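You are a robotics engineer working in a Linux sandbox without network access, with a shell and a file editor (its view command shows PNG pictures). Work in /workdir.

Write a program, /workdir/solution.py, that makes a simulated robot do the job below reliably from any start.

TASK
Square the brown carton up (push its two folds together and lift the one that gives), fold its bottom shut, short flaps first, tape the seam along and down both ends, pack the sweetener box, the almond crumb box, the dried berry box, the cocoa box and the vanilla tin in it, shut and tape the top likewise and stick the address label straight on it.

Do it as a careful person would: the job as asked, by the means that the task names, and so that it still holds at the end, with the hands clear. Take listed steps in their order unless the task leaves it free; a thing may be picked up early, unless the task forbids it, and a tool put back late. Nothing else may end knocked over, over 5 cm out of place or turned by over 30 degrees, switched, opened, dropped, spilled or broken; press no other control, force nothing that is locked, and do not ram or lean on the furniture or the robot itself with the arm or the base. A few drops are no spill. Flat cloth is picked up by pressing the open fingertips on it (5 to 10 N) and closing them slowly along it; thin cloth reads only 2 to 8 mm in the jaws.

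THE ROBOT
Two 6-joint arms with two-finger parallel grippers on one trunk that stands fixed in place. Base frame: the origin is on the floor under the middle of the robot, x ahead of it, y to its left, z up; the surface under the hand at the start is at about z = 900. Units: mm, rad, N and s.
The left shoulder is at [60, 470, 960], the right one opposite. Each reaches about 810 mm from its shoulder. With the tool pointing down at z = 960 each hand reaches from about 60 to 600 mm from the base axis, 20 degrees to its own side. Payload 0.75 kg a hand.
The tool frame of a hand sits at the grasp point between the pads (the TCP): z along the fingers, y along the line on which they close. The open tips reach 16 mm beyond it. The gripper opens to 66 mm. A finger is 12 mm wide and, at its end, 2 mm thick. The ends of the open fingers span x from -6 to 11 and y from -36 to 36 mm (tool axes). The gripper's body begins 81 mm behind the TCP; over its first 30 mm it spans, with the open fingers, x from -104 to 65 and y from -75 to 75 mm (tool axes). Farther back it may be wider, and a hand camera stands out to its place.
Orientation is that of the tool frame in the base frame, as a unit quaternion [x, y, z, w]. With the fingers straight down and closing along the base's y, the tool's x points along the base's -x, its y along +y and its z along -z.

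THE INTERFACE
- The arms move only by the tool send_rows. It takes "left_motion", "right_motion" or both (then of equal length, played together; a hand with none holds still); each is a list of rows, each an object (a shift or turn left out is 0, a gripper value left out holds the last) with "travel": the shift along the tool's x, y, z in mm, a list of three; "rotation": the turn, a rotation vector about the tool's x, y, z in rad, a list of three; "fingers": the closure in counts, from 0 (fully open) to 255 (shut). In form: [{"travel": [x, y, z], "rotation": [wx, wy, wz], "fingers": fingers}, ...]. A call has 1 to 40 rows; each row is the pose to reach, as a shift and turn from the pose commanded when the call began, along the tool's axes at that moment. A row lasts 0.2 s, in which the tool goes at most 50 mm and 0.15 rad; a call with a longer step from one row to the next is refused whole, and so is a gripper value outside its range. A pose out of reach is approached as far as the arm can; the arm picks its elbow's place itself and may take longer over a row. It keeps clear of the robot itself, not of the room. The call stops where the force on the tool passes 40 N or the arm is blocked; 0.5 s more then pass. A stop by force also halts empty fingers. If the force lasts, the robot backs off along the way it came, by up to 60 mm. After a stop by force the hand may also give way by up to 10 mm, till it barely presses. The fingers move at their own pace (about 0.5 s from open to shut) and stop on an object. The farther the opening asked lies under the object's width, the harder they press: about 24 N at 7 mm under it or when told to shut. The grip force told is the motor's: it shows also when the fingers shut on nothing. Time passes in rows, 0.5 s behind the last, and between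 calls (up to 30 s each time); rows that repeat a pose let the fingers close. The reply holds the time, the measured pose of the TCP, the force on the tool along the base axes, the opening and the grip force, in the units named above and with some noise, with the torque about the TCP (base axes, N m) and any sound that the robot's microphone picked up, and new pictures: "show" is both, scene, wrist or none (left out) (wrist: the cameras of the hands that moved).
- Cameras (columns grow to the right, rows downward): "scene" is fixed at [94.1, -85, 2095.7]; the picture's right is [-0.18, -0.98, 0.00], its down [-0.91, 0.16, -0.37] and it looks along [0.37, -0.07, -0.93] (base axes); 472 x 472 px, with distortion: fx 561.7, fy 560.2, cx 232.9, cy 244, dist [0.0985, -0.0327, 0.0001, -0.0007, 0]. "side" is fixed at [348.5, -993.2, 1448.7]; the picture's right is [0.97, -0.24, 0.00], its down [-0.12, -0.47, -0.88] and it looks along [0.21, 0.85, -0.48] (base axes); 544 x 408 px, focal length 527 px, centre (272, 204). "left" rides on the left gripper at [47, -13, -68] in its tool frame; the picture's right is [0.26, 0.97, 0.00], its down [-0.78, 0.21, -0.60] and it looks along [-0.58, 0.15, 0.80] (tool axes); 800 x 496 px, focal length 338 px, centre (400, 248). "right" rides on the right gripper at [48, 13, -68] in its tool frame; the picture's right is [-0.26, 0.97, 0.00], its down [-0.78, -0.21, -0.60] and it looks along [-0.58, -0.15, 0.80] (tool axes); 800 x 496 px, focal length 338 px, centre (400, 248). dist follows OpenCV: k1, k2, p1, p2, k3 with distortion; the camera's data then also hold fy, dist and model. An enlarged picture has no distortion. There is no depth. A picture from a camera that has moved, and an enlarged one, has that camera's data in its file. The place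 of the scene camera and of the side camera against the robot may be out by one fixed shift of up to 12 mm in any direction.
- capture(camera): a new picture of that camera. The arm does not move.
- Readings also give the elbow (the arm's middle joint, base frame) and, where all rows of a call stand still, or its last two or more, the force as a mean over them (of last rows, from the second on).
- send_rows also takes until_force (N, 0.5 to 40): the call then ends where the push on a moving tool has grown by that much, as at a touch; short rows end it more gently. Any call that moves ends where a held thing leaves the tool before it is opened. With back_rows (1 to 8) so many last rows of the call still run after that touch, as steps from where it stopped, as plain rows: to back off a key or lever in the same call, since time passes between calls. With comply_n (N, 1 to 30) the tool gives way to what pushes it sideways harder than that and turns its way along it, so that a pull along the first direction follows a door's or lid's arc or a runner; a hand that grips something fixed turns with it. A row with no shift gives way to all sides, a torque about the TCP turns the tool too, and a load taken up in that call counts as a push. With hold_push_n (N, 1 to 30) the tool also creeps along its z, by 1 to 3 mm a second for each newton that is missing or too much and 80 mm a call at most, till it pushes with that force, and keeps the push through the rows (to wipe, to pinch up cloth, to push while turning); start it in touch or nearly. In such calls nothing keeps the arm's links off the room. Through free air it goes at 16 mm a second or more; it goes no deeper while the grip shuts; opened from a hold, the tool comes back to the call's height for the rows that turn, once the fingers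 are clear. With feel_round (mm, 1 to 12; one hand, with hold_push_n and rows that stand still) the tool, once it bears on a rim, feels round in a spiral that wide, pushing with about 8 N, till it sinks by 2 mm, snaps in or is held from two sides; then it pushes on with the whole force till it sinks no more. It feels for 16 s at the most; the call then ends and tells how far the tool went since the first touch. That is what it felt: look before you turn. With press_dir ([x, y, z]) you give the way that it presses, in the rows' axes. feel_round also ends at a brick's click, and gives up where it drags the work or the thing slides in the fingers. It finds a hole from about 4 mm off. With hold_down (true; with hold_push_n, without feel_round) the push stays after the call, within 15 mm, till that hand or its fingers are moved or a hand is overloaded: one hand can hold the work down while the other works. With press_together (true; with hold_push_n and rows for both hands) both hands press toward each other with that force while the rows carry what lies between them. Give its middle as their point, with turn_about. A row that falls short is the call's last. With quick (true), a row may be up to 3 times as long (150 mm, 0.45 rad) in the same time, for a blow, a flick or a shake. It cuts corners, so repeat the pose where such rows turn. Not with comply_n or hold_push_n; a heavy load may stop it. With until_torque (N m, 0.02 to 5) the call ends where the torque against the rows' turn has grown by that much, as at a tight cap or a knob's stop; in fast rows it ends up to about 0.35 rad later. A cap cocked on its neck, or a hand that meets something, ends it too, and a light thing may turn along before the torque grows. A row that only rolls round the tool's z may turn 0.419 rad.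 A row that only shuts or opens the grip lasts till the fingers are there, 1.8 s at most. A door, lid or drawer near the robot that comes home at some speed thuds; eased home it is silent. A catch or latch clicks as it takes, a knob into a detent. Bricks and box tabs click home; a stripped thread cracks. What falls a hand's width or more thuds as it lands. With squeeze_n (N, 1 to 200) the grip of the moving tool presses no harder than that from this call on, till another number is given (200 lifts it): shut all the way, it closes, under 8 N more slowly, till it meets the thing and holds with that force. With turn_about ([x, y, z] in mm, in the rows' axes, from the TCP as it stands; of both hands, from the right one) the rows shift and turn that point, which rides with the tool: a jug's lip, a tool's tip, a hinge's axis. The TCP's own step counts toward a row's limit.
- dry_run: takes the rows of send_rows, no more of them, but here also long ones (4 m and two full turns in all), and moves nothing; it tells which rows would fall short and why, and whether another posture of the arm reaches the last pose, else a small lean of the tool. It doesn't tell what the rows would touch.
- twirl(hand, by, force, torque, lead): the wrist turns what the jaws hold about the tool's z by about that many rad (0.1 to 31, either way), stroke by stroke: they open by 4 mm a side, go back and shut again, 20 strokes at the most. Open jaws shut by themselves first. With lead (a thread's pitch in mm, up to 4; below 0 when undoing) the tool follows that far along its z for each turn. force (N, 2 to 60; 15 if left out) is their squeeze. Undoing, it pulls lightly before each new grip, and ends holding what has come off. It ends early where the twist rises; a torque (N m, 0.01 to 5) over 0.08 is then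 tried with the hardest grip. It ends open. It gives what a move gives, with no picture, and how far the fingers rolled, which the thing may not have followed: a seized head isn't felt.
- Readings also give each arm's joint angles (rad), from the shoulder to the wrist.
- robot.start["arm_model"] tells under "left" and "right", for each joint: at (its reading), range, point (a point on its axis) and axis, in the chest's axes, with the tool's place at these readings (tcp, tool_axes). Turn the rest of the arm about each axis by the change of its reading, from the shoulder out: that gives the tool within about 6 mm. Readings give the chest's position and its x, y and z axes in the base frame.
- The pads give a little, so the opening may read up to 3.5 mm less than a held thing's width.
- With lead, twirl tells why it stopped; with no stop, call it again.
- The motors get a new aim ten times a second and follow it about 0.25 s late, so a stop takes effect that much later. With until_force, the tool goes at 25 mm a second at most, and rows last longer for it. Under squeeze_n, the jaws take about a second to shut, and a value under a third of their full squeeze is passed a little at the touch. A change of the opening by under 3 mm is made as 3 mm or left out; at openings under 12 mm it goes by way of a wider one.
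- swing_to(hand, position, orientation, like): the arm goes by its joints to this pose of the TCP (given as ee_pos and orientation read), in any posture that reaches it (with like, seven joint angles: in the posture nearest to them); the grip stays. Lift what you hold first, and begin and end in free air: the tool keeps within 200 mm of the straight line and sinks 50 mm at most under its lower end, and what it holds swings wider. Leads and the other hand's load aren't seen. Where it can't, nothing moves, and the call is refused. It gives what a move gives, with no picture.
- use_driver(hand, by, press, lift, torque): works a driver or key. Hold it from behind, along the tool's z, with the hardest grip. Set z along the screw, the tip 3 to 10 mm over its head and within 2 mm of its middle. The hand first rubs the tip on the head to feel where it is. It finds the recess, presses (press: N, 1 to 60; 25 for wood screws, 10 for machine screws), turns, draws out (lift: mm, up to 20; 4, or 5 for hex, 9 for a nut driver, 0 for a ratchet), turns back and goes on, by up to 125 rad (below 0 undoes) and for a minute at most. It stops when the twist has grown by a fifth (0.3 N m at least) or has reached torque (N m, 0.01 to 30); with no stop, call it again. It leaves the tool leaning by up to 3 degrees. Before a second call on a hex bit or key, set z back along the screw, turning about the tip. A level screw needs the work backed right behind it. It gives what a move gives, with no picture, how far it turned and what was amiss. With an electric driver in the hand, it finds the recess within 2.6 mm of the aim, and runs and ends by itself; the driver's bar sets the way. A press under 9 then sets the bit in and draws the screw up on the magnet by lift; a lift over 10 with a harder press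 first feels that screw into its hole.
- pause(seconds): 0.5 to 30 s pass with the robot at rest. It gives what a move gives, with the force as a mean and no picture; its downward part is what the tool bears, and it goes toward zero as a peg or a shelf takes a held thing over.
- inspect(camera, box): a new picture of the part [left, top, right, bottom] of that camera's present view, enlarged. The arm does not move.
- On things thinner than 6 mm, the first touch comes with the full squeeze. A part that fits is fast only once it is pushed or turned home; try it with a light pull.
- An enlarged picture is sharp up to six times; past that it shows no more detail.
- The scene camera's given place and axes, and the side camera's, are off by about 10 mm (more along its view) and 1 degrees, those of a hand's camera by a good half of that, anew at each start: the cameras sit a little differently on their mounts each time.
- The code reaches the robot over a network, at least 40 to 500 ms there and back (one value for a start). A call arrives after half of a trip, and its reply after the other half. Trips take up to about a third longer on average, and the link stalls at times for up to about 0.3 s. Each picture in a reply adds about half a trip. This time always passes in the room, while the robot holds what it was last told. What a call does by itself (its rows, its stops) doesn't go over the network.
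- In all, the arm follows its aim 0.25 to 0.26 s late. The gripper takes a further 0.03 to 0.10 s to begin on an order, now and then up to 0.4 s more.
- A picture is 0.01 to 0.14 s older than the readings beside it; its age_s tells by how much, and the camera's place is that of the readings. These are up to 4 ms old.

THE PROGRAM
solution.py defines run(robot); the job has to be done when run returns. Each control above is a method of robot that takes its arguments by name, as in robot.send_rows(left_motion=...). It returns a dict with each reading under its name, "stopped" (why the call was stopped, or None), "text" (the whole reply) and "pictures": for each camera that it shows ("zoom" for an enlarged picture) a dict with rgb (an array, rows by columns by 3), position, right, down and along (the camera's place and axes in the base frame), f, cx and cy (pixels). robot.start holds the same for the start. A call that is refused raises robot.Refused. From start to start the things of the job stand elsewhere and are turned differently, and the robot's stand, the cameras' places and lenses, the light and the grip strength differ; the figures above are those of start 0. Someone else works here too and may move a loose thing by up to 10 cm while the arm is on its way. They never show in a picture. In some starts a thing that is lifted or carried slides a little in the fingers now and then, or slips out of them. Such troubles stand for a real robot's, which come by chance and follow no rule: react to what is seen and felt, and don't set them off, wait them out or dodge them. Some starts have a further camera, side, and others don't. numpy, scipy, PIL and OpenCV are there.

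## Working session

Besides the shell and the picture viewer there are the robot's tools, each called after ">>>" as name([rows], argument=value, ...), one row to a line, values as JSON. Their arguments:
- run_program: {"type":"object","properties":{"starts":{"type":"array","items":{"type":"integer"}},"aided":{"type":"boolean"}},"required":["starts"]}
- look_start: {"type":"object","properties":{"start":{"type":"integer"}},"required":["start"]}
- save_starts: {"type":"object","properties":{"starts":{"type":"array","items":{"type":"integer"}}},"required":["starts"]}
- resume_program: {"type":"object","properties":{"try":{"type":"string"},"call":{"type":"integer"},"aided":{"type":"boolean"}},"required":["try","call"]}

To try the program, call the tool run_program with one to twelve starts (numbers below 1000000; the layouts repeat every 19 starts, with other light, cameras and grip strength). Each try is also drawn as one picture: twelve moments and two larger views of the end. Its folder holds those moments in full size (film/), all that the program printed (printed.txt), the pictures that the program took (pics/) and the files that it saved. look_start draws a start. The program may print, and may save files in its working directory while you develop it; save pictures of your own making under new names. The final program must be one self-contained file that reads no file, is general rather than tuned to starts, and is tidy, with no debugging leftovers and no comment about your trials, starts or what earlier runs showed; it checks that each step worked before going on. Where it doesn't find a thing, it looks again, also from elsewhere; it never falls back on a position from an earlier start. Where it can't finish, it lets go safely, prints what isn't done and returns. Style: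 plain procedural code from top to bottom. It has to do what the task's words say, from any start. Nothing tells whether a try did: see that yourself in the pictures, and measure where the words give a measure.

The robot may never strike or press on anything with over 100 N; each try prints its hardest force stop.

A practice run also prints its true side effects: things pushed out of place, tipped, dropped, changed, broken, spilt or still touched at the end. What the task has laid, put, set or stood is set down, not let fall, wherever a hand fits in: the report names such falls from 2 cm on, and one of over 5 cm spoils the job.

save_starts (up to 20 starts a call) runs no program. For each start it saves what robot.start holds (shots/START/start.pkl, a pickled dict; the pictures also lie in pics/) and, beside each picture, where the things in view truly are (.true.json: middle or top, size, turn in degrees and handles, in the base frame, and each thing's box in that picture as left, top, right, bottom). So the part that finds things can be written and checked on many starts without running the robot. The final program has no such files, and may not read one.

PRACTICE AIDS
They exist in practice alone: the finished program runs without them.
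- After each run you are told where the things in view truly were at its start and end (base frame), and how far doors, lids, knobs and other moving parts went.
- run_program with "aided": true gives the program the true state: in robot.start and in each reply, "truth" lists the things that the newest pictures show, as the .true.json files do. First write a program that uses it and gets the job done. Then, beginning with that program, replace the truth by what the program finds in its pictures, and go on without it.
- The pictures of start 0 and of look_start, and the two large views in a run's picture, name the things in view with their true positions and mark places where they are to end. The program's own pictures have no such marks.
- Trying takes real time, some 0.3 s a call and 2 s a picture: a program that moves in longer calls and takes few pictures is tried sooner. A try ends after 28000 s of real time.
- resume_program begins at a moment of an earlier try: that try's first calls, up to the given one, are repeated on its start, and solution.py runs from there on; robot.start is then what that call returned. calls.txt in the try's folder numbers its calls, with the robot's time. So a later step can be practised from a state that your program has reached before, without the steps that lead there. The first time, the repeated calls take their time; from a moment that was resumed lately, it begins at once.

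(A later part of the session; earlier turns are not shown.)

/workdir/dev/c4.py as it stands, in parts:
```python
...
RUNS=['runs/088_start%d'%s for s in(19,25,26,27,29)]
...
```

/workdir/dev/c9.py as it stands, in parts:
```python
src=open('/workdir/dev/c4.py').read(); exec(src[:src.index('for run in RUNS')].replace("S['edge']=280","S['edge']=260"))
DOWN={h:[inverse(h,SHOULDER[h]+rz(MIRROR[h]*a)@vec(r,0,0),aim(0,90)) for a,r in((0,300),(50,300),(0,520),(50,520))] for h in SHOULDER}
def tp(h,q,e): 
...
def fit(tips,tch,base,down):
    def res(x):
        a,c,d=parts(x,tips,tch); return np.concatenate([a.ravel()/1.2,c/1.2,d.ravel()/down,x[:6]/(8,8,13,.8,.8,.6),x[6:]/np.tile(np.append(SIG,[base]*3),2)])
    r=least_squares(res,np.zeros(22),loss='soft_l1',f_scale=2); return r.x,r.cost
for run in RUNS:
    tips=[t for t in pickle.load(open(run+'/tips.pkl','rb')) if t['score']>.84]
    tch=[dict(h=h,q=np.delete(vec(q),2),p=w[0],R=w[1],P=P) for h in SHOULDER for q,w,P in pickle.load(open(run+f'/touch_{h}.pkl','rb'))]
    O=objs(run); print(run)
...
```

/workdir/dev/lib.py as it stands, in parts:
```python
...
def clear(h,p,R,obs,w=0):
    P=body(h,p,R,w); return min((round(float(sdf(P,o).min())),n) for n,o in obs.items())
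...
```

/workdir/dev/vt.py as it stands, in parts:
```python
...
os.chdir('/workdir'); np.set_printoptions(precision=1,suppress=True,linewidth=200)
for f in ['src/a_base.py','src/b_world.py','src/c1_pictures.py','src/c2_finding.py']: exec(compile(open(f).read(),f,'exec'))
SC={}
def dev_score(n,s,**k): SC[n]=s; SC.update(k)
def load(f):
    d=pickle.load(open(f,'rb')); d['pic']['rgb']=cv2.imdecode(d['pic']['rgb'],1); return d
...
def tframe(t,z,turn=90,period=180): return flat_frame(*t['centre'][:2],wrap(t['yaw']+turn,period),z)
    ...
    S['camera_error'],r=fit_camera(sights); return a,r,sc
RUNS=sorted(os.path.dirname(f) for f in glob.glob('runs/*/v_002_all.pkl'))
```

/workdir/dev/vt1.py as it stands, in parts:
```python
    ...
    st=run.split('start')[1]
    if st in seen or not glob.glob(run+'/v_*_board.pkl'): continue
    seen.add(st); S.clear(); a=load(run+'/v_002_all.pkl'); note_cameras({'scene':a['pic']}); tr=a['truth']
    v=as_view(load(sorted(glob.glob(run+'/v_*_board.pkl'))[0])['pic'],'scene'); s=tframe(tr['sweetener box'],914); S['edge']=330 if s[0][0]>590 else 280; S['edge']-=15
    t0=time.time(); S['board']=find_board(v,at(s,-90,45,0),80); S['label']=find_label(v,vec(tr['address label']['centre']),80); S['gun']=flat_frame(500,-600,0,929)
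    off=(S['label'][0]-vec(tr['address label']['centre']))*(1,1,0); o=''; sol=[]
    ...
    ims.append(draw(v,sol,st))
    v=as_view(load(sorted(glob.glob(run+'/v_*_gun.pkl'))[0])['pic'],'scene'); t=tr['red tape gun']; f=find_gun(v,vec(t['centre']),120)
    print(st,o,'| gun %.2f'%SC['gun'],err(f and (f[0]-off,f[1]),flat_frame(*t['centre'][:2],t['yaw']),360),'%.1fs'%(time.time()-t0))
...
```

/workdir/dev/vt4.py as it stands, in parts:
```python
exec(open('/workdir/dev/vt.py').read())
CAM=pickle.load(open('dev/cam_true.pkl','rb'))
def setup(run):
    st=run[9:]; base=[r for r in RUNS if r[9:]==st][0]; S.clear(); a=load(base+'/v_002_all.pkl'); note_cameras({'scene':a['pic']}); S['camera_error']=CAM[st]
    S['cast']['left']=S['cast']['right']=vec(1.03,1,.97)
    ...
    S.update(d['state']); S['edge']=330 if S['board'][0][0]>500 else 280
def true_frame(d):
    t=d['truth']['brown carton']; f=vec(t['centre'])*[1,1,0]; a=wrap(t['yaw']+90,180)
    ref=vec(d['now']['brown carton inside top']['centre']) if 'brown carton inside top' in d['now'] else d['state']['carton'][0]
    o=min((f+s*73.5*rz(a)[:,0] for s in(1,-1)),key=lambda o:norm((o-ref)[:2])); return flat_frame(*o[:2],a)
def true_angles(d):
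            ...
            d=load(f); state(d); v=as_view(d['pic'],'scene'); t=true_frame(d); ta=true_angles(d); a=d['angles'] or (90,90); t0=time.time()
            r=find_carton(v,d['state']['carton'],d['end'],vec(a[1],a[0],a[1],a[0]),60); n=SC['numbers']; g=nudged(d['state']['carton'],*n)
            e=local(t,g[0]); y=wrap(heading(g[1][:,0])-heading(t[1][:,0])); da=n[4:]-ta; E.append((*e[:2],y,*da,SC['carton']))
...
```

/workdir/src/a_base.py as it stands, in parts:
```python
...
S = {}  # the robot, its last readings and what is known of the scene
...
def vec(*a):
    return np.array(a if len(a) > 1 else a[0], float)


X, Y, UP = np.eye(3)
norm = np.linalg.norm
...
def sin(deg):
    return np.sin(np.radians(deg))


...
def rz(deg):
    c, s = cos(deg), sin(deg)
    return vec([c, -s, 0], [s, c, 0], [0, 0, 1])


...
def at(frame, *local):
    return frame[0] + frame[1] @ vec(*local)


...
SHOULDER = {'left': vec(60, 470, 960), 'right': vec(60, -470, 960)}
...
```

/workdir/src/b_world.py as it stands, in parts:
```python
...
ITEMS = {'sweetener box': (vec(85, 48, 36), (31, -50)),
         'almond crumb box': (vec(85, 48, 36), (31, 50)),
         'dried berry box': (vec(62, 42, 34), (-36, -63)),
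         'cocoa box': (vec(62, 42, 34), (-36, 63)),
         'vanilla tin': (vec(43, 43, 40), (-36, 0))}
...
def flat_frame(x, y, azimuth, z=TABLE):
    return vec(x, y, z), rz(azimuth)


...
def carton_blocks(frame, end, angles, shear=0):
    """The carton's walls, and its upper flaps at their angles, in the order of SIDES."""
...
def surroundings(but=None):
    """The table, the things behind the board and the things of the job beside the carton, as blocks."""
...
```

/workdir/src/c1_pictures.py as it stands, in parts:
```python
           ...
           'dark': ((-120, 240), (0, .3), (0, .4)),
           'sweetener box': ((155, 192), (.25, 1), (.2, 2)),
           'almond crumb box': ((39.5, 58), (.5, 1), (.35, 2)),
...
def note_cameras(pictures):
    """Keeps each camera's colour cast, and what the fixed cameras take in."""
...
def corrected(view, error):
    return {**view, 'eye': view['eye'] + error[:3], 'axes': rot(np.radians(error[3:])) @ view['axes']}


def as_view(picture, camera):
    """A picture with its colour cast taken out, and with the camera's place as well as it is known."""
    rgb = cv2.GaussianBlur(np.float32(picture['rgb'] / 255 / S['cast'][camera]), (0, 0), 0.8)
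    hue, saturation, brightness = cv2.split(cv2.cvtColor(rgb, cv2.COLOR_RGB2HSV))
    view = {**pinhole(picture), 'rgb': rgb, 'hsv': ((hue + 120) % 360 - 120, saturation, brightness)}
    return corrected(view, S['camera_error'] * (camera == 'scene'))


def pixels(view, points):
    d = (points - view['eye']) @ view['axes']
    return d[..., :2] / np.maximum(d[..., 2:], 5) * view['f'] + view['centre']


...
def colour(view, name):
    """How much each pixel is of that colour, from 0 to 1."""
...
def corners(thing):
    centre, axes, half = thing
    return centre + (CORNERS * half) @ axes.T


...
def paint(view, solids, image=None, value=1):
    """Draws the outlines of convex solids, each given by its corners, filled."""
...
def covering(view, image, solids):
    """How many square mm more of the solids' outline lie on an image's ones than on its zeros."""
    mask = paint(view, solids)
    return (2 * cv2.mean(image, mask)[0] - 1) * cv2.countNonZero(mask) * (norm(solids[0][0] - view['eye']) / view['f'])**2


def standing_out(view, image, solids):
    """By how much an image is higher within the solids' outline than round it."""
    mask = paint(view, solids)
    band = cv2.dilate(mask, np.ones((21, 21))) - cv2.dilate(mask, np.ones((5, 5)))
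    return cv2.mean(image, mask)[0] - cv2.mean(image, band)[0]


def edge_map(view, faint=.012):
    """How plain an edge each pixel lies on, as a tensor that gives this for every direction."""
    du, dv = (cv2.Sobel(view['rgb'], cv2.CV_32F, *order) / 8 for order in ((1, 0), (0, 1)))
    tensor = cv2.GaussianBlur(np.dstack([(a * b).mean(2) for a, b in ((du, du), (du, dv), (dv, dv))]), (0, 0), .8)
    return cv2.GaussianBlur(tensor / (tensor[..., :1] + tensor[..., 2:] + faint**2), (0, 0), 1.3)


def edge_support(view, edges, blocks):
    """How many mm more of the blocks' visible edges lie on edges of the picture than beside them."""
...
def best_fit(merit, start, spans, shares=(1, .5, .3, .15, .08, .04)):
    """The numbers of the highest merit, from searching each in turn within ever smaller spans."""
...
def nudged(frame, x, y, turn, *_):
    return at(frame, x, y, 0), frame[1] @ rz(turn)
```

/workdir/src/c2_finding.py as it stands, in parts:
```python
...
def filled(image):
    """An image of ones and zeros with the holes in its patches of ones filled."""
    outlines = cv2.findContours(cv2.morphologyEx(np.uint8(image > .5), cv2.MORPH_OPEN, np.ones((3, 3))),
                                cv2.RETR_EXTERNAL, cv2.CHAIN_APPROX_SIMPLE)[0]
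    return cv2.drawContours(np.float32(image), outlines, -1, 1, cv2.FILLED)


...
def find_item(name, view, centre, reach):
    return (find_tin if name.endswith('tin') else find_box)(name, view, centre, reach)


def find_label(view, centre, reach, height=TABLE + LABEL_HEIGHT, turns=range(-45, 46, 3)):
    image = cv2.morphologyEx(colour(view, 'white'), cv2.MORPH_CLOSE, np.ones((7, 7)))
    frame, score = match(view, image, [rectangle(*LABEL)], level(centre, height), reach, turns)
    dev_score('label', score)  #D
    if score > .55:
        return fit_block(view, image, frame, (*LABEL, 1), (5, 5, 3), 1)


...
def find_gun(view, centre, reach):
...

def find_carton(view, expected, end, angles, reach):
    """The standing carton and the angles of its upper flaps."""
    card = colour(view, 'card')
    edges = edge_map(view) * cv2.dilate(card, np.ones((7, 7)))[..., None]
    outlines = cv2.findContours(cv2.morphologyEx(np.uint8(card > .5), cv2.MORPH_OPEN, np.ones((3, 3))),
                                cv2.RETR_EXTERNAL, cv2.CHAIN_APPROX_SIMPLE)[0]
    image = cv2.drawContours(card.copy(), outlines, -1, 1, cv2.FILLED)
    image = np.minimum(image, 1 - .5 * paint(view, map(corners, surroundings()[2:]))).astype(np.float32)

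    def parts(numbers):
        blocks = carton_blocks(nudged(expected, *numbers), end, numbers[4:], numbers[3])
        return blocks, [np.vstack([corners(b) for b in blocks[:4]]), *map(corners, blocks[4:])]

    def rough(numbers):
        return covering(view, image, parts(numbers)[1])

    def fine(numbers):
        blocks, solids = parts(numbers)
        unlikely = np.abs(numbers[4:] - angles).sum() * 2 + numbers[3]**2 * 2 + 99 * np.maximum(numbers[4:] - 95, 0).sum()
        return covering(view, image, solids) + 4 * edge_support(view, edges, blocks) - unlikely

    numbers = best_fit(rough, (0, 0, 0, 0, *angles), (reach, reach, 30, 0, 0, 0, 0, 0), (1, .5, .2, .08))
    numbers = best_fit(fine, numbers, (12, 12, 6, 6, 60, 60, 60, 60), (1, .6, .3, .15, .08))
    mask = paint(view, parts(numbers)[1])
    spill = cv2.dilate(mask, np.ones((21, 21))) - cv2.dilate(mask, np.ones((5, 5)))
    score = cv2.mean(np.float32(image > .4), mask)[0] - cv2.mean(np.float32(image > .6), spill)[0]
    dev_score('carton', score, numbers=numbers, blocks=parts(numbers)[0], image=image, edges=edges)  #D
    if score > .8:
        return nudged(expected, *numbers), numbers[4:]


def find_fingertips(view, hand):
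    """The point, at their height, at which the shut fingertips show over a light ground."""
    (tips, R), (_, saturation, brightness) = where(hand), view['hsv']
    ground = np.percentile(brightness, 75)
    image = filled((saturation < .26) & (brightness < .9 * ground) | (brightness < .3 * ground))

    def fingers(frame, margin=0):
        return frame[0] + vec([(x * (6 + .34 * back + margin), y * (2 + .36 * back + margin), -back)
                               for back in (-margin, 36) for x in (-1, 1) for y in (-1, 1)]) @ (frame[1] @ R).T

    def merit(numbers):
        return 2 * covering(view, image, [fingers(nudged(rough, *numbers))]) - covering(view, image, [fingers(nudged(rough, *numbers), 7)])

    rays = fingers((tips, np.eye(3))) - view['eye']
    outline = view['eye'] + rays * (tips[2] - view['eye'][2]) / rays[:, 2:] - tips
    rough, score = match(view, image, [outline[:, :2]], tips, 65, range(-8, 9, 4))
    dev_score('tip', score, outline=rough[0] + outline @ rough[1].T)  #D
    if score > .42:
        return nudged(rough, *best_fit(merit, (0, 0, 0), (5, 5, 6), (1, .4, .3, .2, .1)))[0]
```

```bash
cd /workdir; cat > dev/c11.py <<'E'
src=open('/workdir/dev/c9.py').read(); exec(src[:src.index('\nfor run in RUNS')])
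CAM=pickle.load(open('dev/cam_true.pkl','rb')); ARM={}
for run in RUNS:
    tips=[t for t in pickle.load(open(run+'/tips.pkl','rb')) if t['score']>.84]
    tch=[dict(h=h,q=np.delete(vec(q),2),p=w[0],R=w[1],P=P) for h in SHOULDER for q,w,P in pickle.load(open(run+f'/touch_{h}.pkl','rb'))]
    x,_=fit(tips,tch,5,8); CAM[run[9:]]=x[:6]; ARM[run[9:]]={'left':x[6:14],'right':x[14:]}
# other starts: the objects' true places with a strong prior
for run in sorted(os.path.dirname(f) for f in glob.glob('runs/*/v_002_all.pkl')):
    st=run[9:]
    if st in ARM or not glob.glob(run+'/v_*_board.pkl'): continue
    S.clear(); a=load(run+'/v_002_all.pkl'); note_cameras({'scene':a['pic']}); tr=a['truth']; s=tframe(tr['sweetener box'],914); S['board']=(at(s,-90,45,-14),s[1]); S['edge']=(330 if s[0][0]>590 else 280)-20
    v=as_view(load(sorted(glob.glob(run+'/v_*_board.pkl'))[0])['pic'],'scene'); O=[]
    for n in list(ITEMS)[:3]: O.append((v,find_item(n,v,vec(tr[n]['centre']),60)[0]+30*UP,vec(*tr[n]['centre'][:2],944)))
    O.append((v,find_label(v,vec(tr['address label']['centre']),70)[0],vec(*tr['address label']['centre'][:2],989)))
    v=as_view(load(sorted(glob.glob(run+'/v_*_gun.pkl'))[0])['pic'],'scene'); t=tr['red tape gun']; g=flat_frame(*t['centre'][:2],t['yaw'],929); f=find_gun(v,g[0],80); O+=[(v,at(f,x,0,15),at(g,x,0,15)) for x in(40,-60)]
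    r=least_squares(lambda e:np.concatenate([*((pixels(corrected(v,e),p)-pixels(v,q))*norm(p-v['eye'])/v['f']/1.2 for v,q,p in O),e/(8,8,13,.8,.8,.6)]),np.zeros(6)); CAM[st]=r.x; print(st,r.x,round(r.cost,1))
pickle.dump(CAM,open('dev/cam_cal.pkl','wb')); pickle.dump(ARM,open('dev/arm_cal.pkl','wb'))
E
python3 dev/c11.py | sort -u
python3 - <<'E'
s=open('dev/vt4.py').read().replace('cam_true','cam_cal').replace("return flat_frame(*o[:2],a)","""sh=90-d['truth'].get('brown carton left wall',{'now':90})['now']; o=o+rz(a)[:,1]*73.5*sin(sh)*SH; return flat_frame(*o[:2],a)""").replace("def true_frame","SH=float(os.environ.get('SH',1))\ndef true_frame")
open('dev/vt4.py','w').write(s)
E
python3 dev/vt4.py 080 085 086 | cut -c5-
```

```text
start0 [-2.3 -3.5 16.   0.1 -0.  -0.6] 2.4
start1 [ -2.7   0.3 -27.2   0.    0.8  -0.8] 5.8
start10 [-6.3 -0.5  3.2  0.1  1.3 -0.6] 3.0
start10 [-6.8 -0.5  3.5  0.1  1.3 -0.6] 2.8
start10 [-6.9 -0.5  3.1  0.1  1.3 -0.6] 2.8
start15 [ 3.8 -0.6 -2.  -0.3 -1.   0. ] 2.0
start23 [  2.6   2.1 -16.9   0.7   0.6  -0.4] 5.3
start33 [-2.9 -0.2 -7.3 -0.2  0.2  0.1] 0.7
start6 [-1.4  5.6 -2.3  0.9  0.3 -0.3] 1.6
start7 [ 2.8 -5.  11.6 -1.  -0.8  0.4] 3.2
start19/v_082_carton.pkl bottom (0, 0) 0.99 pos [ 2. -9.] yaw -0.3 sh -3.8 true [-7.  0.  1.  0.] seen [-6.  0.  0.  2.] 0.6s
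start19/v_096_carton.pkl bottom (0, 0) 0.99 pos [ 1. -9.] yaw 0.2 sh -3.3 true [-7. 24.  0.  0.] seen [-7. 25.  0.  1.] 0.7s
start19/v_110_carton.pkl bottom (25, 0) 0.99 pos [ 1. -9.] yaw -0.1 sh -3.8 true [-7. 24.  0. 26.] seen [-7. 25. -1. 20.] 0.7s
start19/v_151_carton.pkl bottom (90, 0) 0.97 pos [-1. -7.] yaw 0.1 sh -2.2 true [ 2. 92. 52. 94.] seen [ 1. 75.  0. 95.] 0.7s
start19/v_245_carton.pkl bottom (90, 90) 0.99 pos [ 0. -8.] yaw -0.7 sh -3.1 true [90. 92. 90. 94.] seen [94. 90. 94. 90.] 0.7s
start19/v_250_carton.pkl bottom (90, 90) 0.99 pos [ 0. -8.] yaw -0.7 sh -3.1 true [90. 92. 90. 94.] seen [94. 90. 94. 90.] 0.7s
start19/v_269_carton.pkl top (0, 0) 0.98 pos [-6. -8.] yaw -0.9 sh -3.1 true [ 1. -0. -0.  0.] seen [-2.  0.  1. -1.] 0.7s
start19/v_279_carton.pkl top (0, 0) 0.98 pos [-6. -7.] yaw -0.7 sh -2.1 true [ 1. -0. -1.  0.] seen [-2.  0.  1. -1.] 0.8s
start19/v_288_carton.pkl top (0, 0) 0.98 pos [-5. -7.] yaw 0.1 sh -3.1 true [ 1. -0. -1.  0.] seen [-2.  0. 47. -1.] 0.7s
start19/v_298_carton.pkl top (0, 0) 0.98 pos [-6. -8.] yaw -1.0 sh -2.6 true [ 1. -0. -1.  0.] seen [-2.  0. 47. -1.] 0.7s
start25/v_097_carton.pkl bottom (0, 0) 0.99 pos [  3. -11.] yaw 0.2 sh -4.3 true [-1. 25.  1.  0.] seen [-1. 27. -1.  1.] 0.7s
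start25/v_111_carton.pkl bottom (25, 0) 0.99 pos [  2. -14.] yaw -0.1 sh -6.6 true [-3. 25. -0. 26.] seen [-4. 27. -1. 25.] 0.7s
start25/v_153_carton.pkl bottom (90, 0) 0.98 pos [ 2. -9.] yaw -0.4 sh -1.7 true [ 2. 91. 52. 90.] seen [ 1. 58. 53. 95.] 0.7s
start25/v_171_carton.pkl bottom (90, 53) 0.99 pos [ 1. -8.] yaw -0.7 sh -1.8 true [52. 91. 52. 90.] seen [55. 60. 52. 95.] 0.7s
start25/v_296_carton.pkl bottom (90, 90) 0.98 pos [ 2. -9.] yaw -0.4 sh -1.8 true [90. 91. 90. 90.] seen [91. 78. 90. 67.] 0.6s
start25/v_301_carton.pkl bottom (90, 90) 0.98 pos [ 2. -9.] yaw -0.7 sh -2.2 true [90. 91. 90. 90.] seen [92. 76. 90. 74.] 0.7s
start25/v_318_carton.pkl top (0, 0) 0.97 pos [ 1. -9.] yaw 0.7 sh -2.3 true [1. 1. 1. 1.] seen [-2. -2.  0.  2.] 0.7s
start25/v_328_carton.pkl top (0, 0) 0.97 pos [ 2. -8.] yaw 0.7 sh -2.6 true [ 1.  1. -1.  1.] seen [-2. -2. -1.  2.] 0.7s
start25/v_338_carton.pkl top (0, 0) 0.98 pos [ 3. -9.] yaw -0.4 sh -2.5 true [1. 1. 0. 1.] seen [-1. -2. -2.  2.] 0.7s
start25/v_348_carton.pkl top (0, 0) 0.98 pos [  1. -10.] yaw -0.4 sh -2.4 true [1. 1. 1. 1.] seen [-1. -2. -1.  2.] 0.7s
start26/v_116_carton.pkl bottom (0, 0) 0.99 pos [ 3. -9.] yaw -0.5 sh -3.7 true [-5. 25.  1. -0.] seen [-4. 27. -1.  0.] 0.6s
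start26/v_130_carton.pkl bottom (25, 0) 0.99 pos [  2. -12.] yaw -0.7 sh -4.6 true [-5. 25.  1. 25.] seen [-4. 28. -1. 24.] 0.6s
start26/v_171_carton.pkl bottom (90, 0) 0.99 pos [ 4. -7.] yaw -0.8 sh -2.7 true [ 2. 91. 52. 90.] seen [ 4. 85. 49. 95.] 0.7s
start27/v_141_carton.pkl bottom (90, 0) 0.94 pos [ 2. -8.] yaw -0.7 sh -2.2 true [ 2. 89. 52. 87.] seen [ 4. 95. 53. 84.] 0.6s
start27/v_151_carton.pkl bottom (90, 53) 1.00 pos [ 1. -8.] yaw 0.1 sh -2.0 true [25. 89. 52. 88.] seen [25. 95. 53. 81.] 0.6s
start27/v_159_carton.pkl bottom (90, 53) 1.00 pos [ 2. -7.] yaw 0.5 sh -2.3 true [25. 89. 52. 88.] seen [25. 95. 53. 81.] 0.6s
start27/v_310_carton.pkl bottom (90, 90) 0.96 pos [ 3. -6.] yaw 0.4 sh -1.4 true [18. 89. 53. 87.] seen [95. 91. 54. 82.] 0.6s
start29/v_073_carton.pkl bottom (0, 0) 0.92 pos [  0. -20.] yaw -0.8 sh -5.0 true [-7. -0.  1.  0.] seen [-6.  5.  1. -3.] 0.6s
start29/v_288_carton.pkl bottom (90, 90) 0.78 pos [-2.  3.] yaw 0.5 sh 0.7 true [36. 87. 53. 92.] seen [36. 95. 56. 81.] 1.0s
start33/v_068_carton.pkl bottom (0, 0) 0.99 pos [  0. -19.] yaw -0.3 sh -7.1 true [-7.  0.  1.  0.] seen [-7.  0.  0.  1.] 0.7s
start33/v_082_carton.pkl bottom (0, 0) 0.99 pos [  1. -12.] yaw 0.0 sh -4.5 true [-7. 25. -1.  0.] seen [-5. 26. -2.  0.] 0.8s
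start33/v_095_carton.pkl bottom (25, 0) 0.99 pos [ 0. -8.] yaw -0.3 sh -2.9 true [-7. 25. -1. 25.] seen [-5. 25. -2.  8.] 0.7s
start33/v_132_carton.pkl bottom (90, 0) 0.98 pos [ 4. -6.] yaw -1.5 sh -0.9 true [ 2. 92. 52. 94.] seen [ 5. 90.  8. 92.] 0.6s
start19/v_301_carton.pkl top (0, -35) 0.99 pos [ 1. -8.] yaw -0.1 sh 2.2 true [-44.  -0. -33.   0.] seen [-42.  -1. -36.   2.] 0.8s
start19/v_439_carton.pkl top (0, -35) 0.98 pos [-0. -7.] yaw -0.0 sh 2.3 true [-44.  -1. -33.   0.] seen [-43.  -2. -35.   2.] 0.6s
start19/v_466_carton.pkl top (0, -35) 0.99 pos [-1. -8.] yaw 0.3 sh 2.2 true [-44.  -1. -33.   0.] seen [-43.  -2. -34.   1.] 0.6s
start19/v_516_carton.pkl top (0, -35) 0.99 pos [-1. -7.] yaw 0.4 sh 2.0 true [-44.   1. -32.   0.] seen [-43.   1. -34.   1.] 0.8s
start19/v_610_carton.pkl top (0, -35) 0.99 pos [-1. -8.] yaw -0.1 sh 2.5 true [-43.  24. -32.   0.] seen [-45.  24. -34.   2.] 0.6s
start19/v_624_carton.pkl top (25, -35) 0.99 pos [ 1. -7.] yaw 0.6 sh 1.6 true [-43.  24. -32.  23.] seen [-42.  24. -36.  20.] 0.7s
start19/v_668_carton.pkl top (90, 52) 0.99 pos [-0. -7.] yaw 0.1 sh 2.4 true [ 35.  88. -33.  91.] seen [ 36.  79. -34.  95.] 0.6s
start19/v_669_carton.pkl top (90, 52) 0.99 pos [ 0. -7.] yaw 0.1 sh 2.5 true [ 35.  88. -33.  91.] seen [ 36.  81. -34.  95.] 0.6s
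edian [ 0.4 -6.6 -0.3  0.6 -0.2 -0.8  0.7  1. ] mad [1.  1.  0.3 0.8 2.7 0.9 1.5 0. ] bad 41
```

View /workdir/pics/m.png

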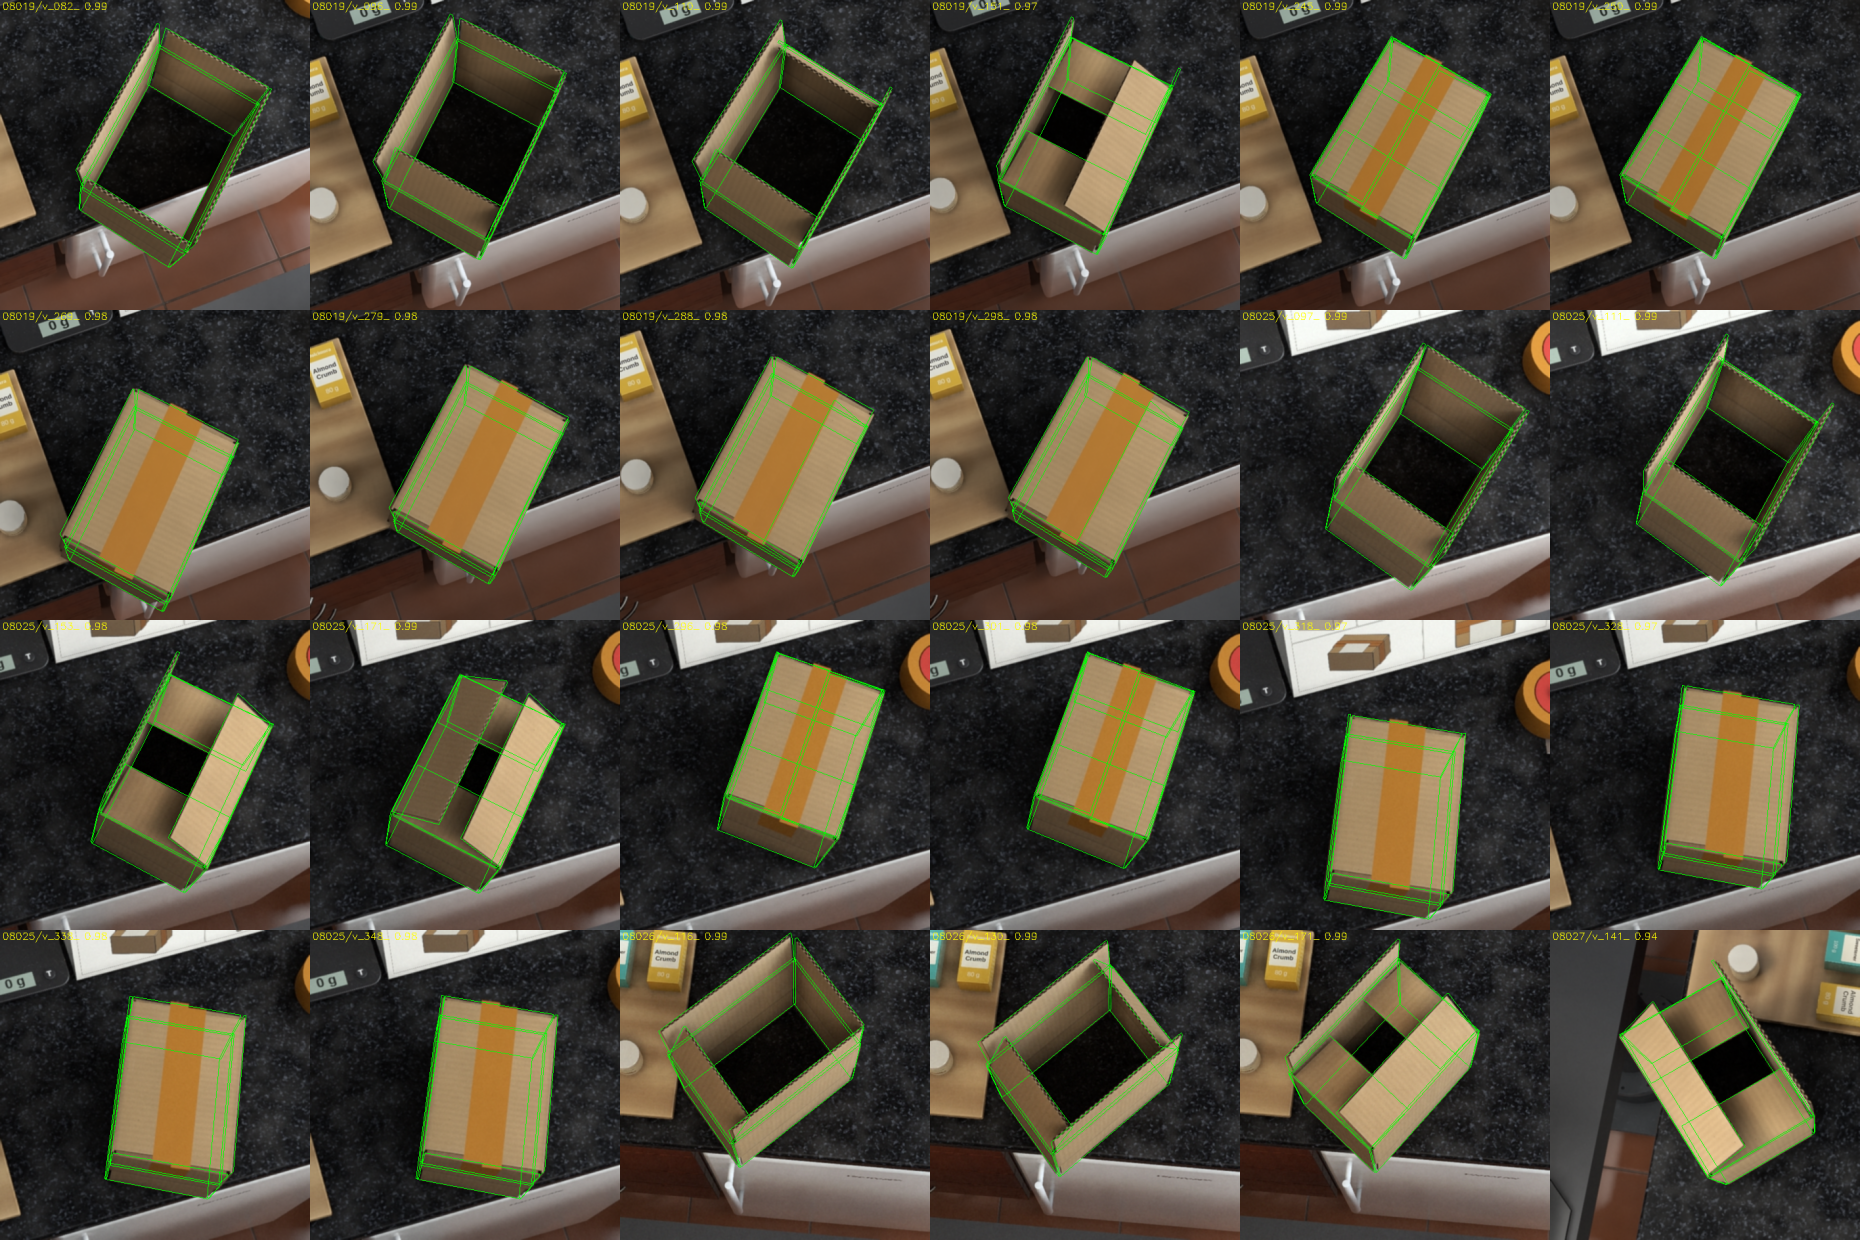

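```bash
cd /workdir; python3 - <<'E'
s=open('src/c2_finding.py').read()
a=s.index('def find_carton'); b=s.index('def find_fingertips')
s=s[:a]+'''def find_carton(view, expected, end, angles, reach):
    """The standing carton and the angles of its upper flaps."""
    card = colour(view, 'card')
    edges = edge_map(view) * cv2.dilate(card, np.ones((7, 7)))[..., None]
    image = np.minimum(filled(card), 1 - np.float32(paint(view, map(corners, surroundings()[2:]))) / 2)

    def parts(numbers):
        blocks = carton_blocks(nudged(expected, *numbers), end, numbers[4:], numbers[3])
        return blocks, [np.vstack([corners(b) for b in blocks[:4]]), *map(corners, blocks[4:])]

    def rough(numbers):
        return covering(view, image, parts(numbers)[1])

    def fine(numbers):
        blocks, solids = parts(numbers)
        unlikely = np.abs(numbers[4:] - angles).sum() + numbers[3]**2 * 2 + 99 * np.maximum(numbers[4:] - 94, 0).sum()
        return covering(view, image, solids) + 4 * edge_support(view, edges, blocks) - unlikely

    numbers = best_fit(rough, (0, 0, 0, 0, *angles), (reach, reach, 30, 0, 0, 0, 0, 0), (1, .5, .2, .08))
    for spans in ((14, 14, 7, 7, 15, 15, 15, 15), (5, 5, 2, 3, 6, 6, 6, 6)):
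        for flap in np.eye(8)[[4, 6, 5, 7]]:
            numbers = max((numbers + flap * (angle - numbers) for angle in range(-57, 94, 3)), key=fine)
        numbers = best_fit(fine, numbers, spans, (1, .5, .3, .15))
    solids = parts(numbers)[1]
    score = standing_out(view, np.float32(image > .6), solids) + cv2.mean(np.float32(image == .5), paint(view, solids))[0]
    dev_score('carton', score, numbers=numbers, blocks=parts(numbers)[0], image=image, edges=edges)  #D
    if score > .8:
        return nudged(expected, *numbers), numbers[4:]


'''+s[b:]
open('src/c2_finding.py','w').write(s)
s=open('dev/vt4.py').read().replace("get('SH',1)","get('SH',-1)").replace("            r=find_carton(","""            if d['end']=='top' and d['truth']['brown carton']['centre'][2]>965: continue
            if d['end']=='bottom' and a[1]==0 and a[0]==90: a=(90,52)
            r=find_carton(""")
open('dev/vt4.py','w').write(s)
E
python3 dev/vt4.py 080 085 086 > /tmp/a.txt & python3 dev/vt4.py 06 07 083 084 | cut -c1-; wait; cat /tmp/a.txt
```

```text
063_start1/v_064_carton.pkl bottom (0, 0) 0.89 pos [2. 8.] yaw -6.4 sh -19.1 true [ 5. -1.  1. -1.] seen [ 17.  12. -25.  -9.] 1.7s
063_start1/v_074_carton.pkl bottom (0, 0) 0.89 pos [ 1. 22.] yaw -0.3 sh -9.4 true [ 5. -1.  0. -1.] seen [ 17.   2.   0. -16.] 3.3s
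063_start1/v_075_carton.pkl bottom (0, 0) 0.89 pos [ 1. 22.] yaw -0.3 sh -9.4 true [ 5. -1.  0. -1.] seen [ 17.   2.   1. -16.] 2.1s
063_start1/v_088_carton.pkl bottom (0, 0) 0.87 pos [-14.  24.] yaw -0.2 sh -15.0 true [ 6.  1. -7. -1.] seen [54. 12.  4. -6.] 4.2s
063_start1/v_099_carton.pkl bottom (25, 0) 0.85 pos [ 9. 63.] yaw 179.0 sh -14.9 true [ 4.  1. -7.  1.] seen [ -2. -27.  -9.  66.] 3.6s
063_start6/v_081_carton.pkl bottom (0, 0) 0.65 pos [-15.   7.] yaw -7.7 sh -19.5 true [ 0. -1.  1. -1.] seen [67. 41. 17. 93.] 1.9s
063_start6/v_091_carton.pkl bottom (0, 0) 0.69 pos [-29.  10.] yaw 40.0 sh 19.1 true [ 0. -1. -0. -1.] seen [  0. -13.  -9.   8.] 1.8s
063_start6/v_092_carton.pkl bottom (0, 0) 0.59 pos [-12.   6.] yaw -9.9 sh -19.5 true [ 0. -1. -0. -1.] seen [ 69.  27. -27.  16.] 1.8s
063_start6/v_105_carton.pkl bottom (0, 0) 0.62 pos [-19.   2.] yaw 43.1 sh 18.1 true [ 0.  6. -2. -1.] seen [  3. -15.  -3.   8.] 1.8s
063_start6/v_113_carton.pkl bottom (0, 0) 0.74 pos [-3.  7.] yaw -0.5 sh -19.5 true [-2.  6. -2.  0.] seen [ 84.  19.  -1. -14.] 1.8s
063_start6/v_124_carton.pkl bottom (25, 0) 0.33 pos [ 16. 138.] yaw 175.9 sh -15.7 true [-16.   4.  -2.  16.] seen [ 6. -8.  5. 93.] 1.8s
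063_start6/v_139_carton.pkl bottom (80, 0) 0.58 pos [ 33. 120.] yaw 169.4 sh -19.5 true [-16.   5.  -3.  17.] seen [21. 19. 31. 43.] 1.8s
063_start6/v_152_carton.pkl bottom (90, 52) 0.95 pos [163.   1.] yaw 179.7 sh -4.6 true [-16.   5.  -1. 131.] seen [-28.  71.  -5.  -0.] 1.7s
064_start1/v_121_carton.pkl bottom (90, 52) 0.98 pos [7. 3.] yaw -0.6 sh -1.2 true [-3. 89. -1. 90.] seen [  1.  88. -29.  94.] 1.6s
064_start10/v_138_carton.pkl bottom (90, 52) 0.96 pos [15. -2.] yaw -1.3 sh -0.2 true [-4. 92. -1. 91.] seen [  5.  90. -45.   3.] 1.7s
064_start15/v_132_carton.pkl bottom (90, 52) 0.98 pos [-6.  0.] yaw -0.6 sh -0.6 true [ 0. 91.  1. 92.] seen [-19.  94.   5.  91.] 1.7s
065_start0/v_142_carton.pkl bottom (90, 52) 0.95 pos [9. 2.] yaw 0.0 sh -2.3 true [-8. 91. -1. 94.] seen [ -3.  -9. -27.  94.] 2.0s
065_start10/v_068_carton.pkl bottom (0, 0) 0.97 pos [8. 0.] yaw -0.7 sh -10.2 true [-8.  0.  1.  0.] seen [ -3.   1. -25.  -2.] 1.9s
065_start10/v_127_carton.pkl bottom (90, 52) 0.97 pos [14. -0.] yaw -0.4 sh -0.5 true [-8. 92. -1. 90.] seen [  0.  88. -39.   3.] 1.8s
065_start15/v_137_carton.pkl bottom (90, 52) 0.98 pos [-16.  -0.] yaw -0.1 sh -1.2 true [-8. 92.  1. 94.] seen [-28.  91.  13.   3.] 1.8s
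065_start15/v_164_carton.pkl bottom (90, 53) 0.99 pos [-13.  -1.] yaw -1.1 sh -2.1 true [52. 92.  1. 95.] seen [-19.   5.  11.   5.] 1.8s
065_start6/v_141_carton.pkl bottom (90, 52) 0.97 pos [32. -2.] yaw -0.7 sh -3.5 true [-2. 85. -1. 93.] seen [ 20.  90. -55.  94.] 1.7s
065_start7/v_161_carton.pkl bottom (90, 52) 0.99 pos [-13.   1.] yaw -0.5 sh -0.5 true [-8. 86. -1. 93.] seen [-20.  88.   9.   9.] 2.0s
065_start7/v_190_carton.pkl bottom (90, 53) 0.99 pos [-4.  2.] yaw 0.2 sh -1.7 true [52. 86.  1. 93.] seen [-3. 88.  6. 94.] 1.8s
066_start15/v_137_carton.pkl bottom (90, 52) 0.78 pos [-18.  -0.] yaw -0.0 sh -1.0 true [-8. 92.  1. 94.] seen [-30.  93.  28.   3.] 1.7s
067_start15/v_137_carton.pkl bottom (90, 52) 0.78 pos [-18.  -0.] yaw -0.0 sh -1.0 true [-8. 92.  1. 94.] seen [-30.  93.  28.   3.] 1.9s
067_start15/v_156_carton.pkl bottom (90, 53) 0.98 pos [-12.   2.] yaw -0.2 sh -0.4 true [29. 94.  1. 94.] seen [-16.  94.  21.   3.] 1.6s
068_start15/v_137_carton.pkl bottom (90, 52) 0.78 pos [-18.  -0.] yaw -0.0 sh -1.0 true [-8. 92.  1. 94.] seen [-30.  93.  28.   3.] 1.9s
068_start15/v_197_carton.pkl bottom (90, 53) 0.73 pos [-0. -2.] yaw -0.8 sh -1.1 true [41. 92. 51. 94.] seen [42. 87. 51. -1.] 2.1s
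069_start15/v_137_carton.pkl bottom (90, 52) 0.78 pos [-18.  -0.] yaw -0.0 sh -1.0 true [-8. 92.  1. 94.] seen [-30.  93.  28.   3.] 2.1s
070_start15/v_137_carton.pkl bottom (90, 52) 0.78 pos [-18.  -0.] yaw -0.0 sh -1.0 true [-8. 92.  1. 94.] seen [-30.  93.  28.   3.] 1.8s
071_start15/v_137_carton.pkl bottom (90, 52) 0.78 pos [-18.  -0.] yaw -0.0 sh -1.0 true [-8. 92.  1. 94.] seen [-30.  93.  28.   3.] 2.0s
071_start15/v_147_carton.pkl bottom (90, 52) 0.70 pos [-0. -1.] yaw -0.8 sh -1.9 true [ 2. 92. 52. 94.] seen [ 2. 94. 52.  3.] 2.0s
072_start15/v_137_carton.pkl bottom (90, 52) 0.78 pos [-18.  -0.] yaw -0.0 sh -1.0 true [-8. 92.  1. 94.] seen [-30.  93.  28.   3.] 1.9s
072_start15/v_147_carton.pkl bottom (90, 52) 0.70 pos [-0. -2.] yaw -0.6 sh -1.8 true [ 2. 92. 52. 94.] seen [ 2. 91. 52.  3.] 1.9s
073_start15/v_137_carton.pkl bottom (90, 52) 0.78 pos [-18.  -0.] yaw -0.0 sh -1.0 true [-8. 92.  1. 94.] seen [-30.  93.  28.   3.] 1.7s
073_start15/v_147_carton.pkl bottom (90, 52) 0.70 pos [-1. -1.] yaw -0.6 sh -2.0 true [ 2. 92. 52. 94.] seen [ 2. 94. 52.  3.] 2.0s
077_start15/v_258_carton.pkl bottom (90, 90) 0.71 pos [-119.  -56.] yaw 86.5 sh -8.6 true [90. 92. 90. 94.] seen [94. 90. 94. 38.] 1.8s
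083_start19/v_250_carton.pkl bottom (90, 90) 0.98 pos [ 0. -1.] yaw -0.6 sh -2.5 true [90. 92. 90. 94.] seen [  9. -10.  -1.  20.] 2.2s
083_start19/v_258_carton.pkl bottom (90, 90) 0.98 pos [ 2. -2.] yaw -0.1 sh -1.5 true [90. 92. 90. 94.] seen [16. -7. 92. 18.] 1.9s
084_start19/v_275_carton.pkl top (0, 0) 0.73 pos [ 53. -23.] yaw 0.4 sh -5.6 true [ 1. -0. -0.  0.] seen [ -8. -36. -43. -47.] 1.7s
084_start19/v_285_carton.pkl top (0, 0) 0.71 pos [49. 17.] yaw 0.1 sh -0.5 true [ 1. -0.  0.  0.] seen [-13. -69. -39. -18.] 1.9s
084_start19/v_295_carton.pkl top (0, 0) 0.71 pos [55. 18.] yaw -0.1 sh 0.3 true [ 1. -0.  0.  0.] seen [ -7. -68. -45. -20.] 2.0s
084_start19/v_302_carton.pkl top (0, 0) 0.70 pos [46. 16.] yaw 0.1 sh -0.3 true [ 1. -0.  0.  0.] seen [-15. -68. -37. -17.] 1.9s
084_start19/v_311_carton.pkl top (0, 0) 0.71 pos [57. 18.] yaw -0.1 sh -0.5 true [ 1. -0.  0.  0.] seen [ -5. -68. -47. -19.] 1.9s
133 median [ 1.   0.3 -0.2 -0.6  0.2  0.1 -1.1  1. ] mad [1.5 0.8 0.3 1.8 1.2 1.1 3.1 0. ] bad 45
080_start19/v_245_carton.pkl bottom (90, 90) 0.98 pos [ 0. -1.] yaw -0.5 sh -2.9 true [90. 92. 90. 94.] seen [ 9. -9. -1. 20.] 1.7s
080_start19/v_250_carton.pkl bottom (90, 90) 0.98 pos [ 0. -1.] yaw -0.5 sh -2.9 true [90. 92. 90. 94.] seen [ 9. -9. -1. 20.] 1.7s
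080_start25/v_296_carton.pkl bottom (90, 90) 0.98 pos [ 2. -3.] yaw -0.5 sh -2.2 true [90. 91. 90. 90.] seen [  2. -17.   6.  27.] 1.7s
080_start25/v_301_carton.pkl bottom (90, 90) 0.98 pos [ 2. -3.] yaw -0.4 sh -2.2 true [90. 91. 90. 90.] seen [  2. -17.   6.  27.] 3.5s
080_start29/v_288_carton.pkl bottom (90, 90) 0.93 pos [-3.  1.] yaw 0.4 sh 0.8 true [36. 87. 53. 92.] seen [ 35.  94. -34.  82.] 1.7s
080_start33/v_122_carton.pkl bottom (90, 52) 0.99 pos [-19.   0.] yaw 0.0 sh -0.2 true [-7. 92. -1. 94.] seen [-29.  89.  13.  93.] 1.8s
086_start19/v_769_carton.pkl top (90, 90) 0.98 pos [-1.  1.] yaw -0.4 sh 2.0 true [90. 90. 90. 90.] seen [ 9. -9. -2. 19.] 2.2s
086_start19/v_774_carton.pkl top (90, 90) 0.98 pos [-1.  1.] yaw -0.4 sh 1.5 true [90. 90. 90. 90.] seen [ 9. -9. -2. 19.] 1.8s
84 median [ 0.3 -0.  -0.2  0.2 -0.2 -1.   0.1  1. ] mad [0.8 0.6 0.3 0.8 4.6 1.  1.5 0. ] bad 8
```

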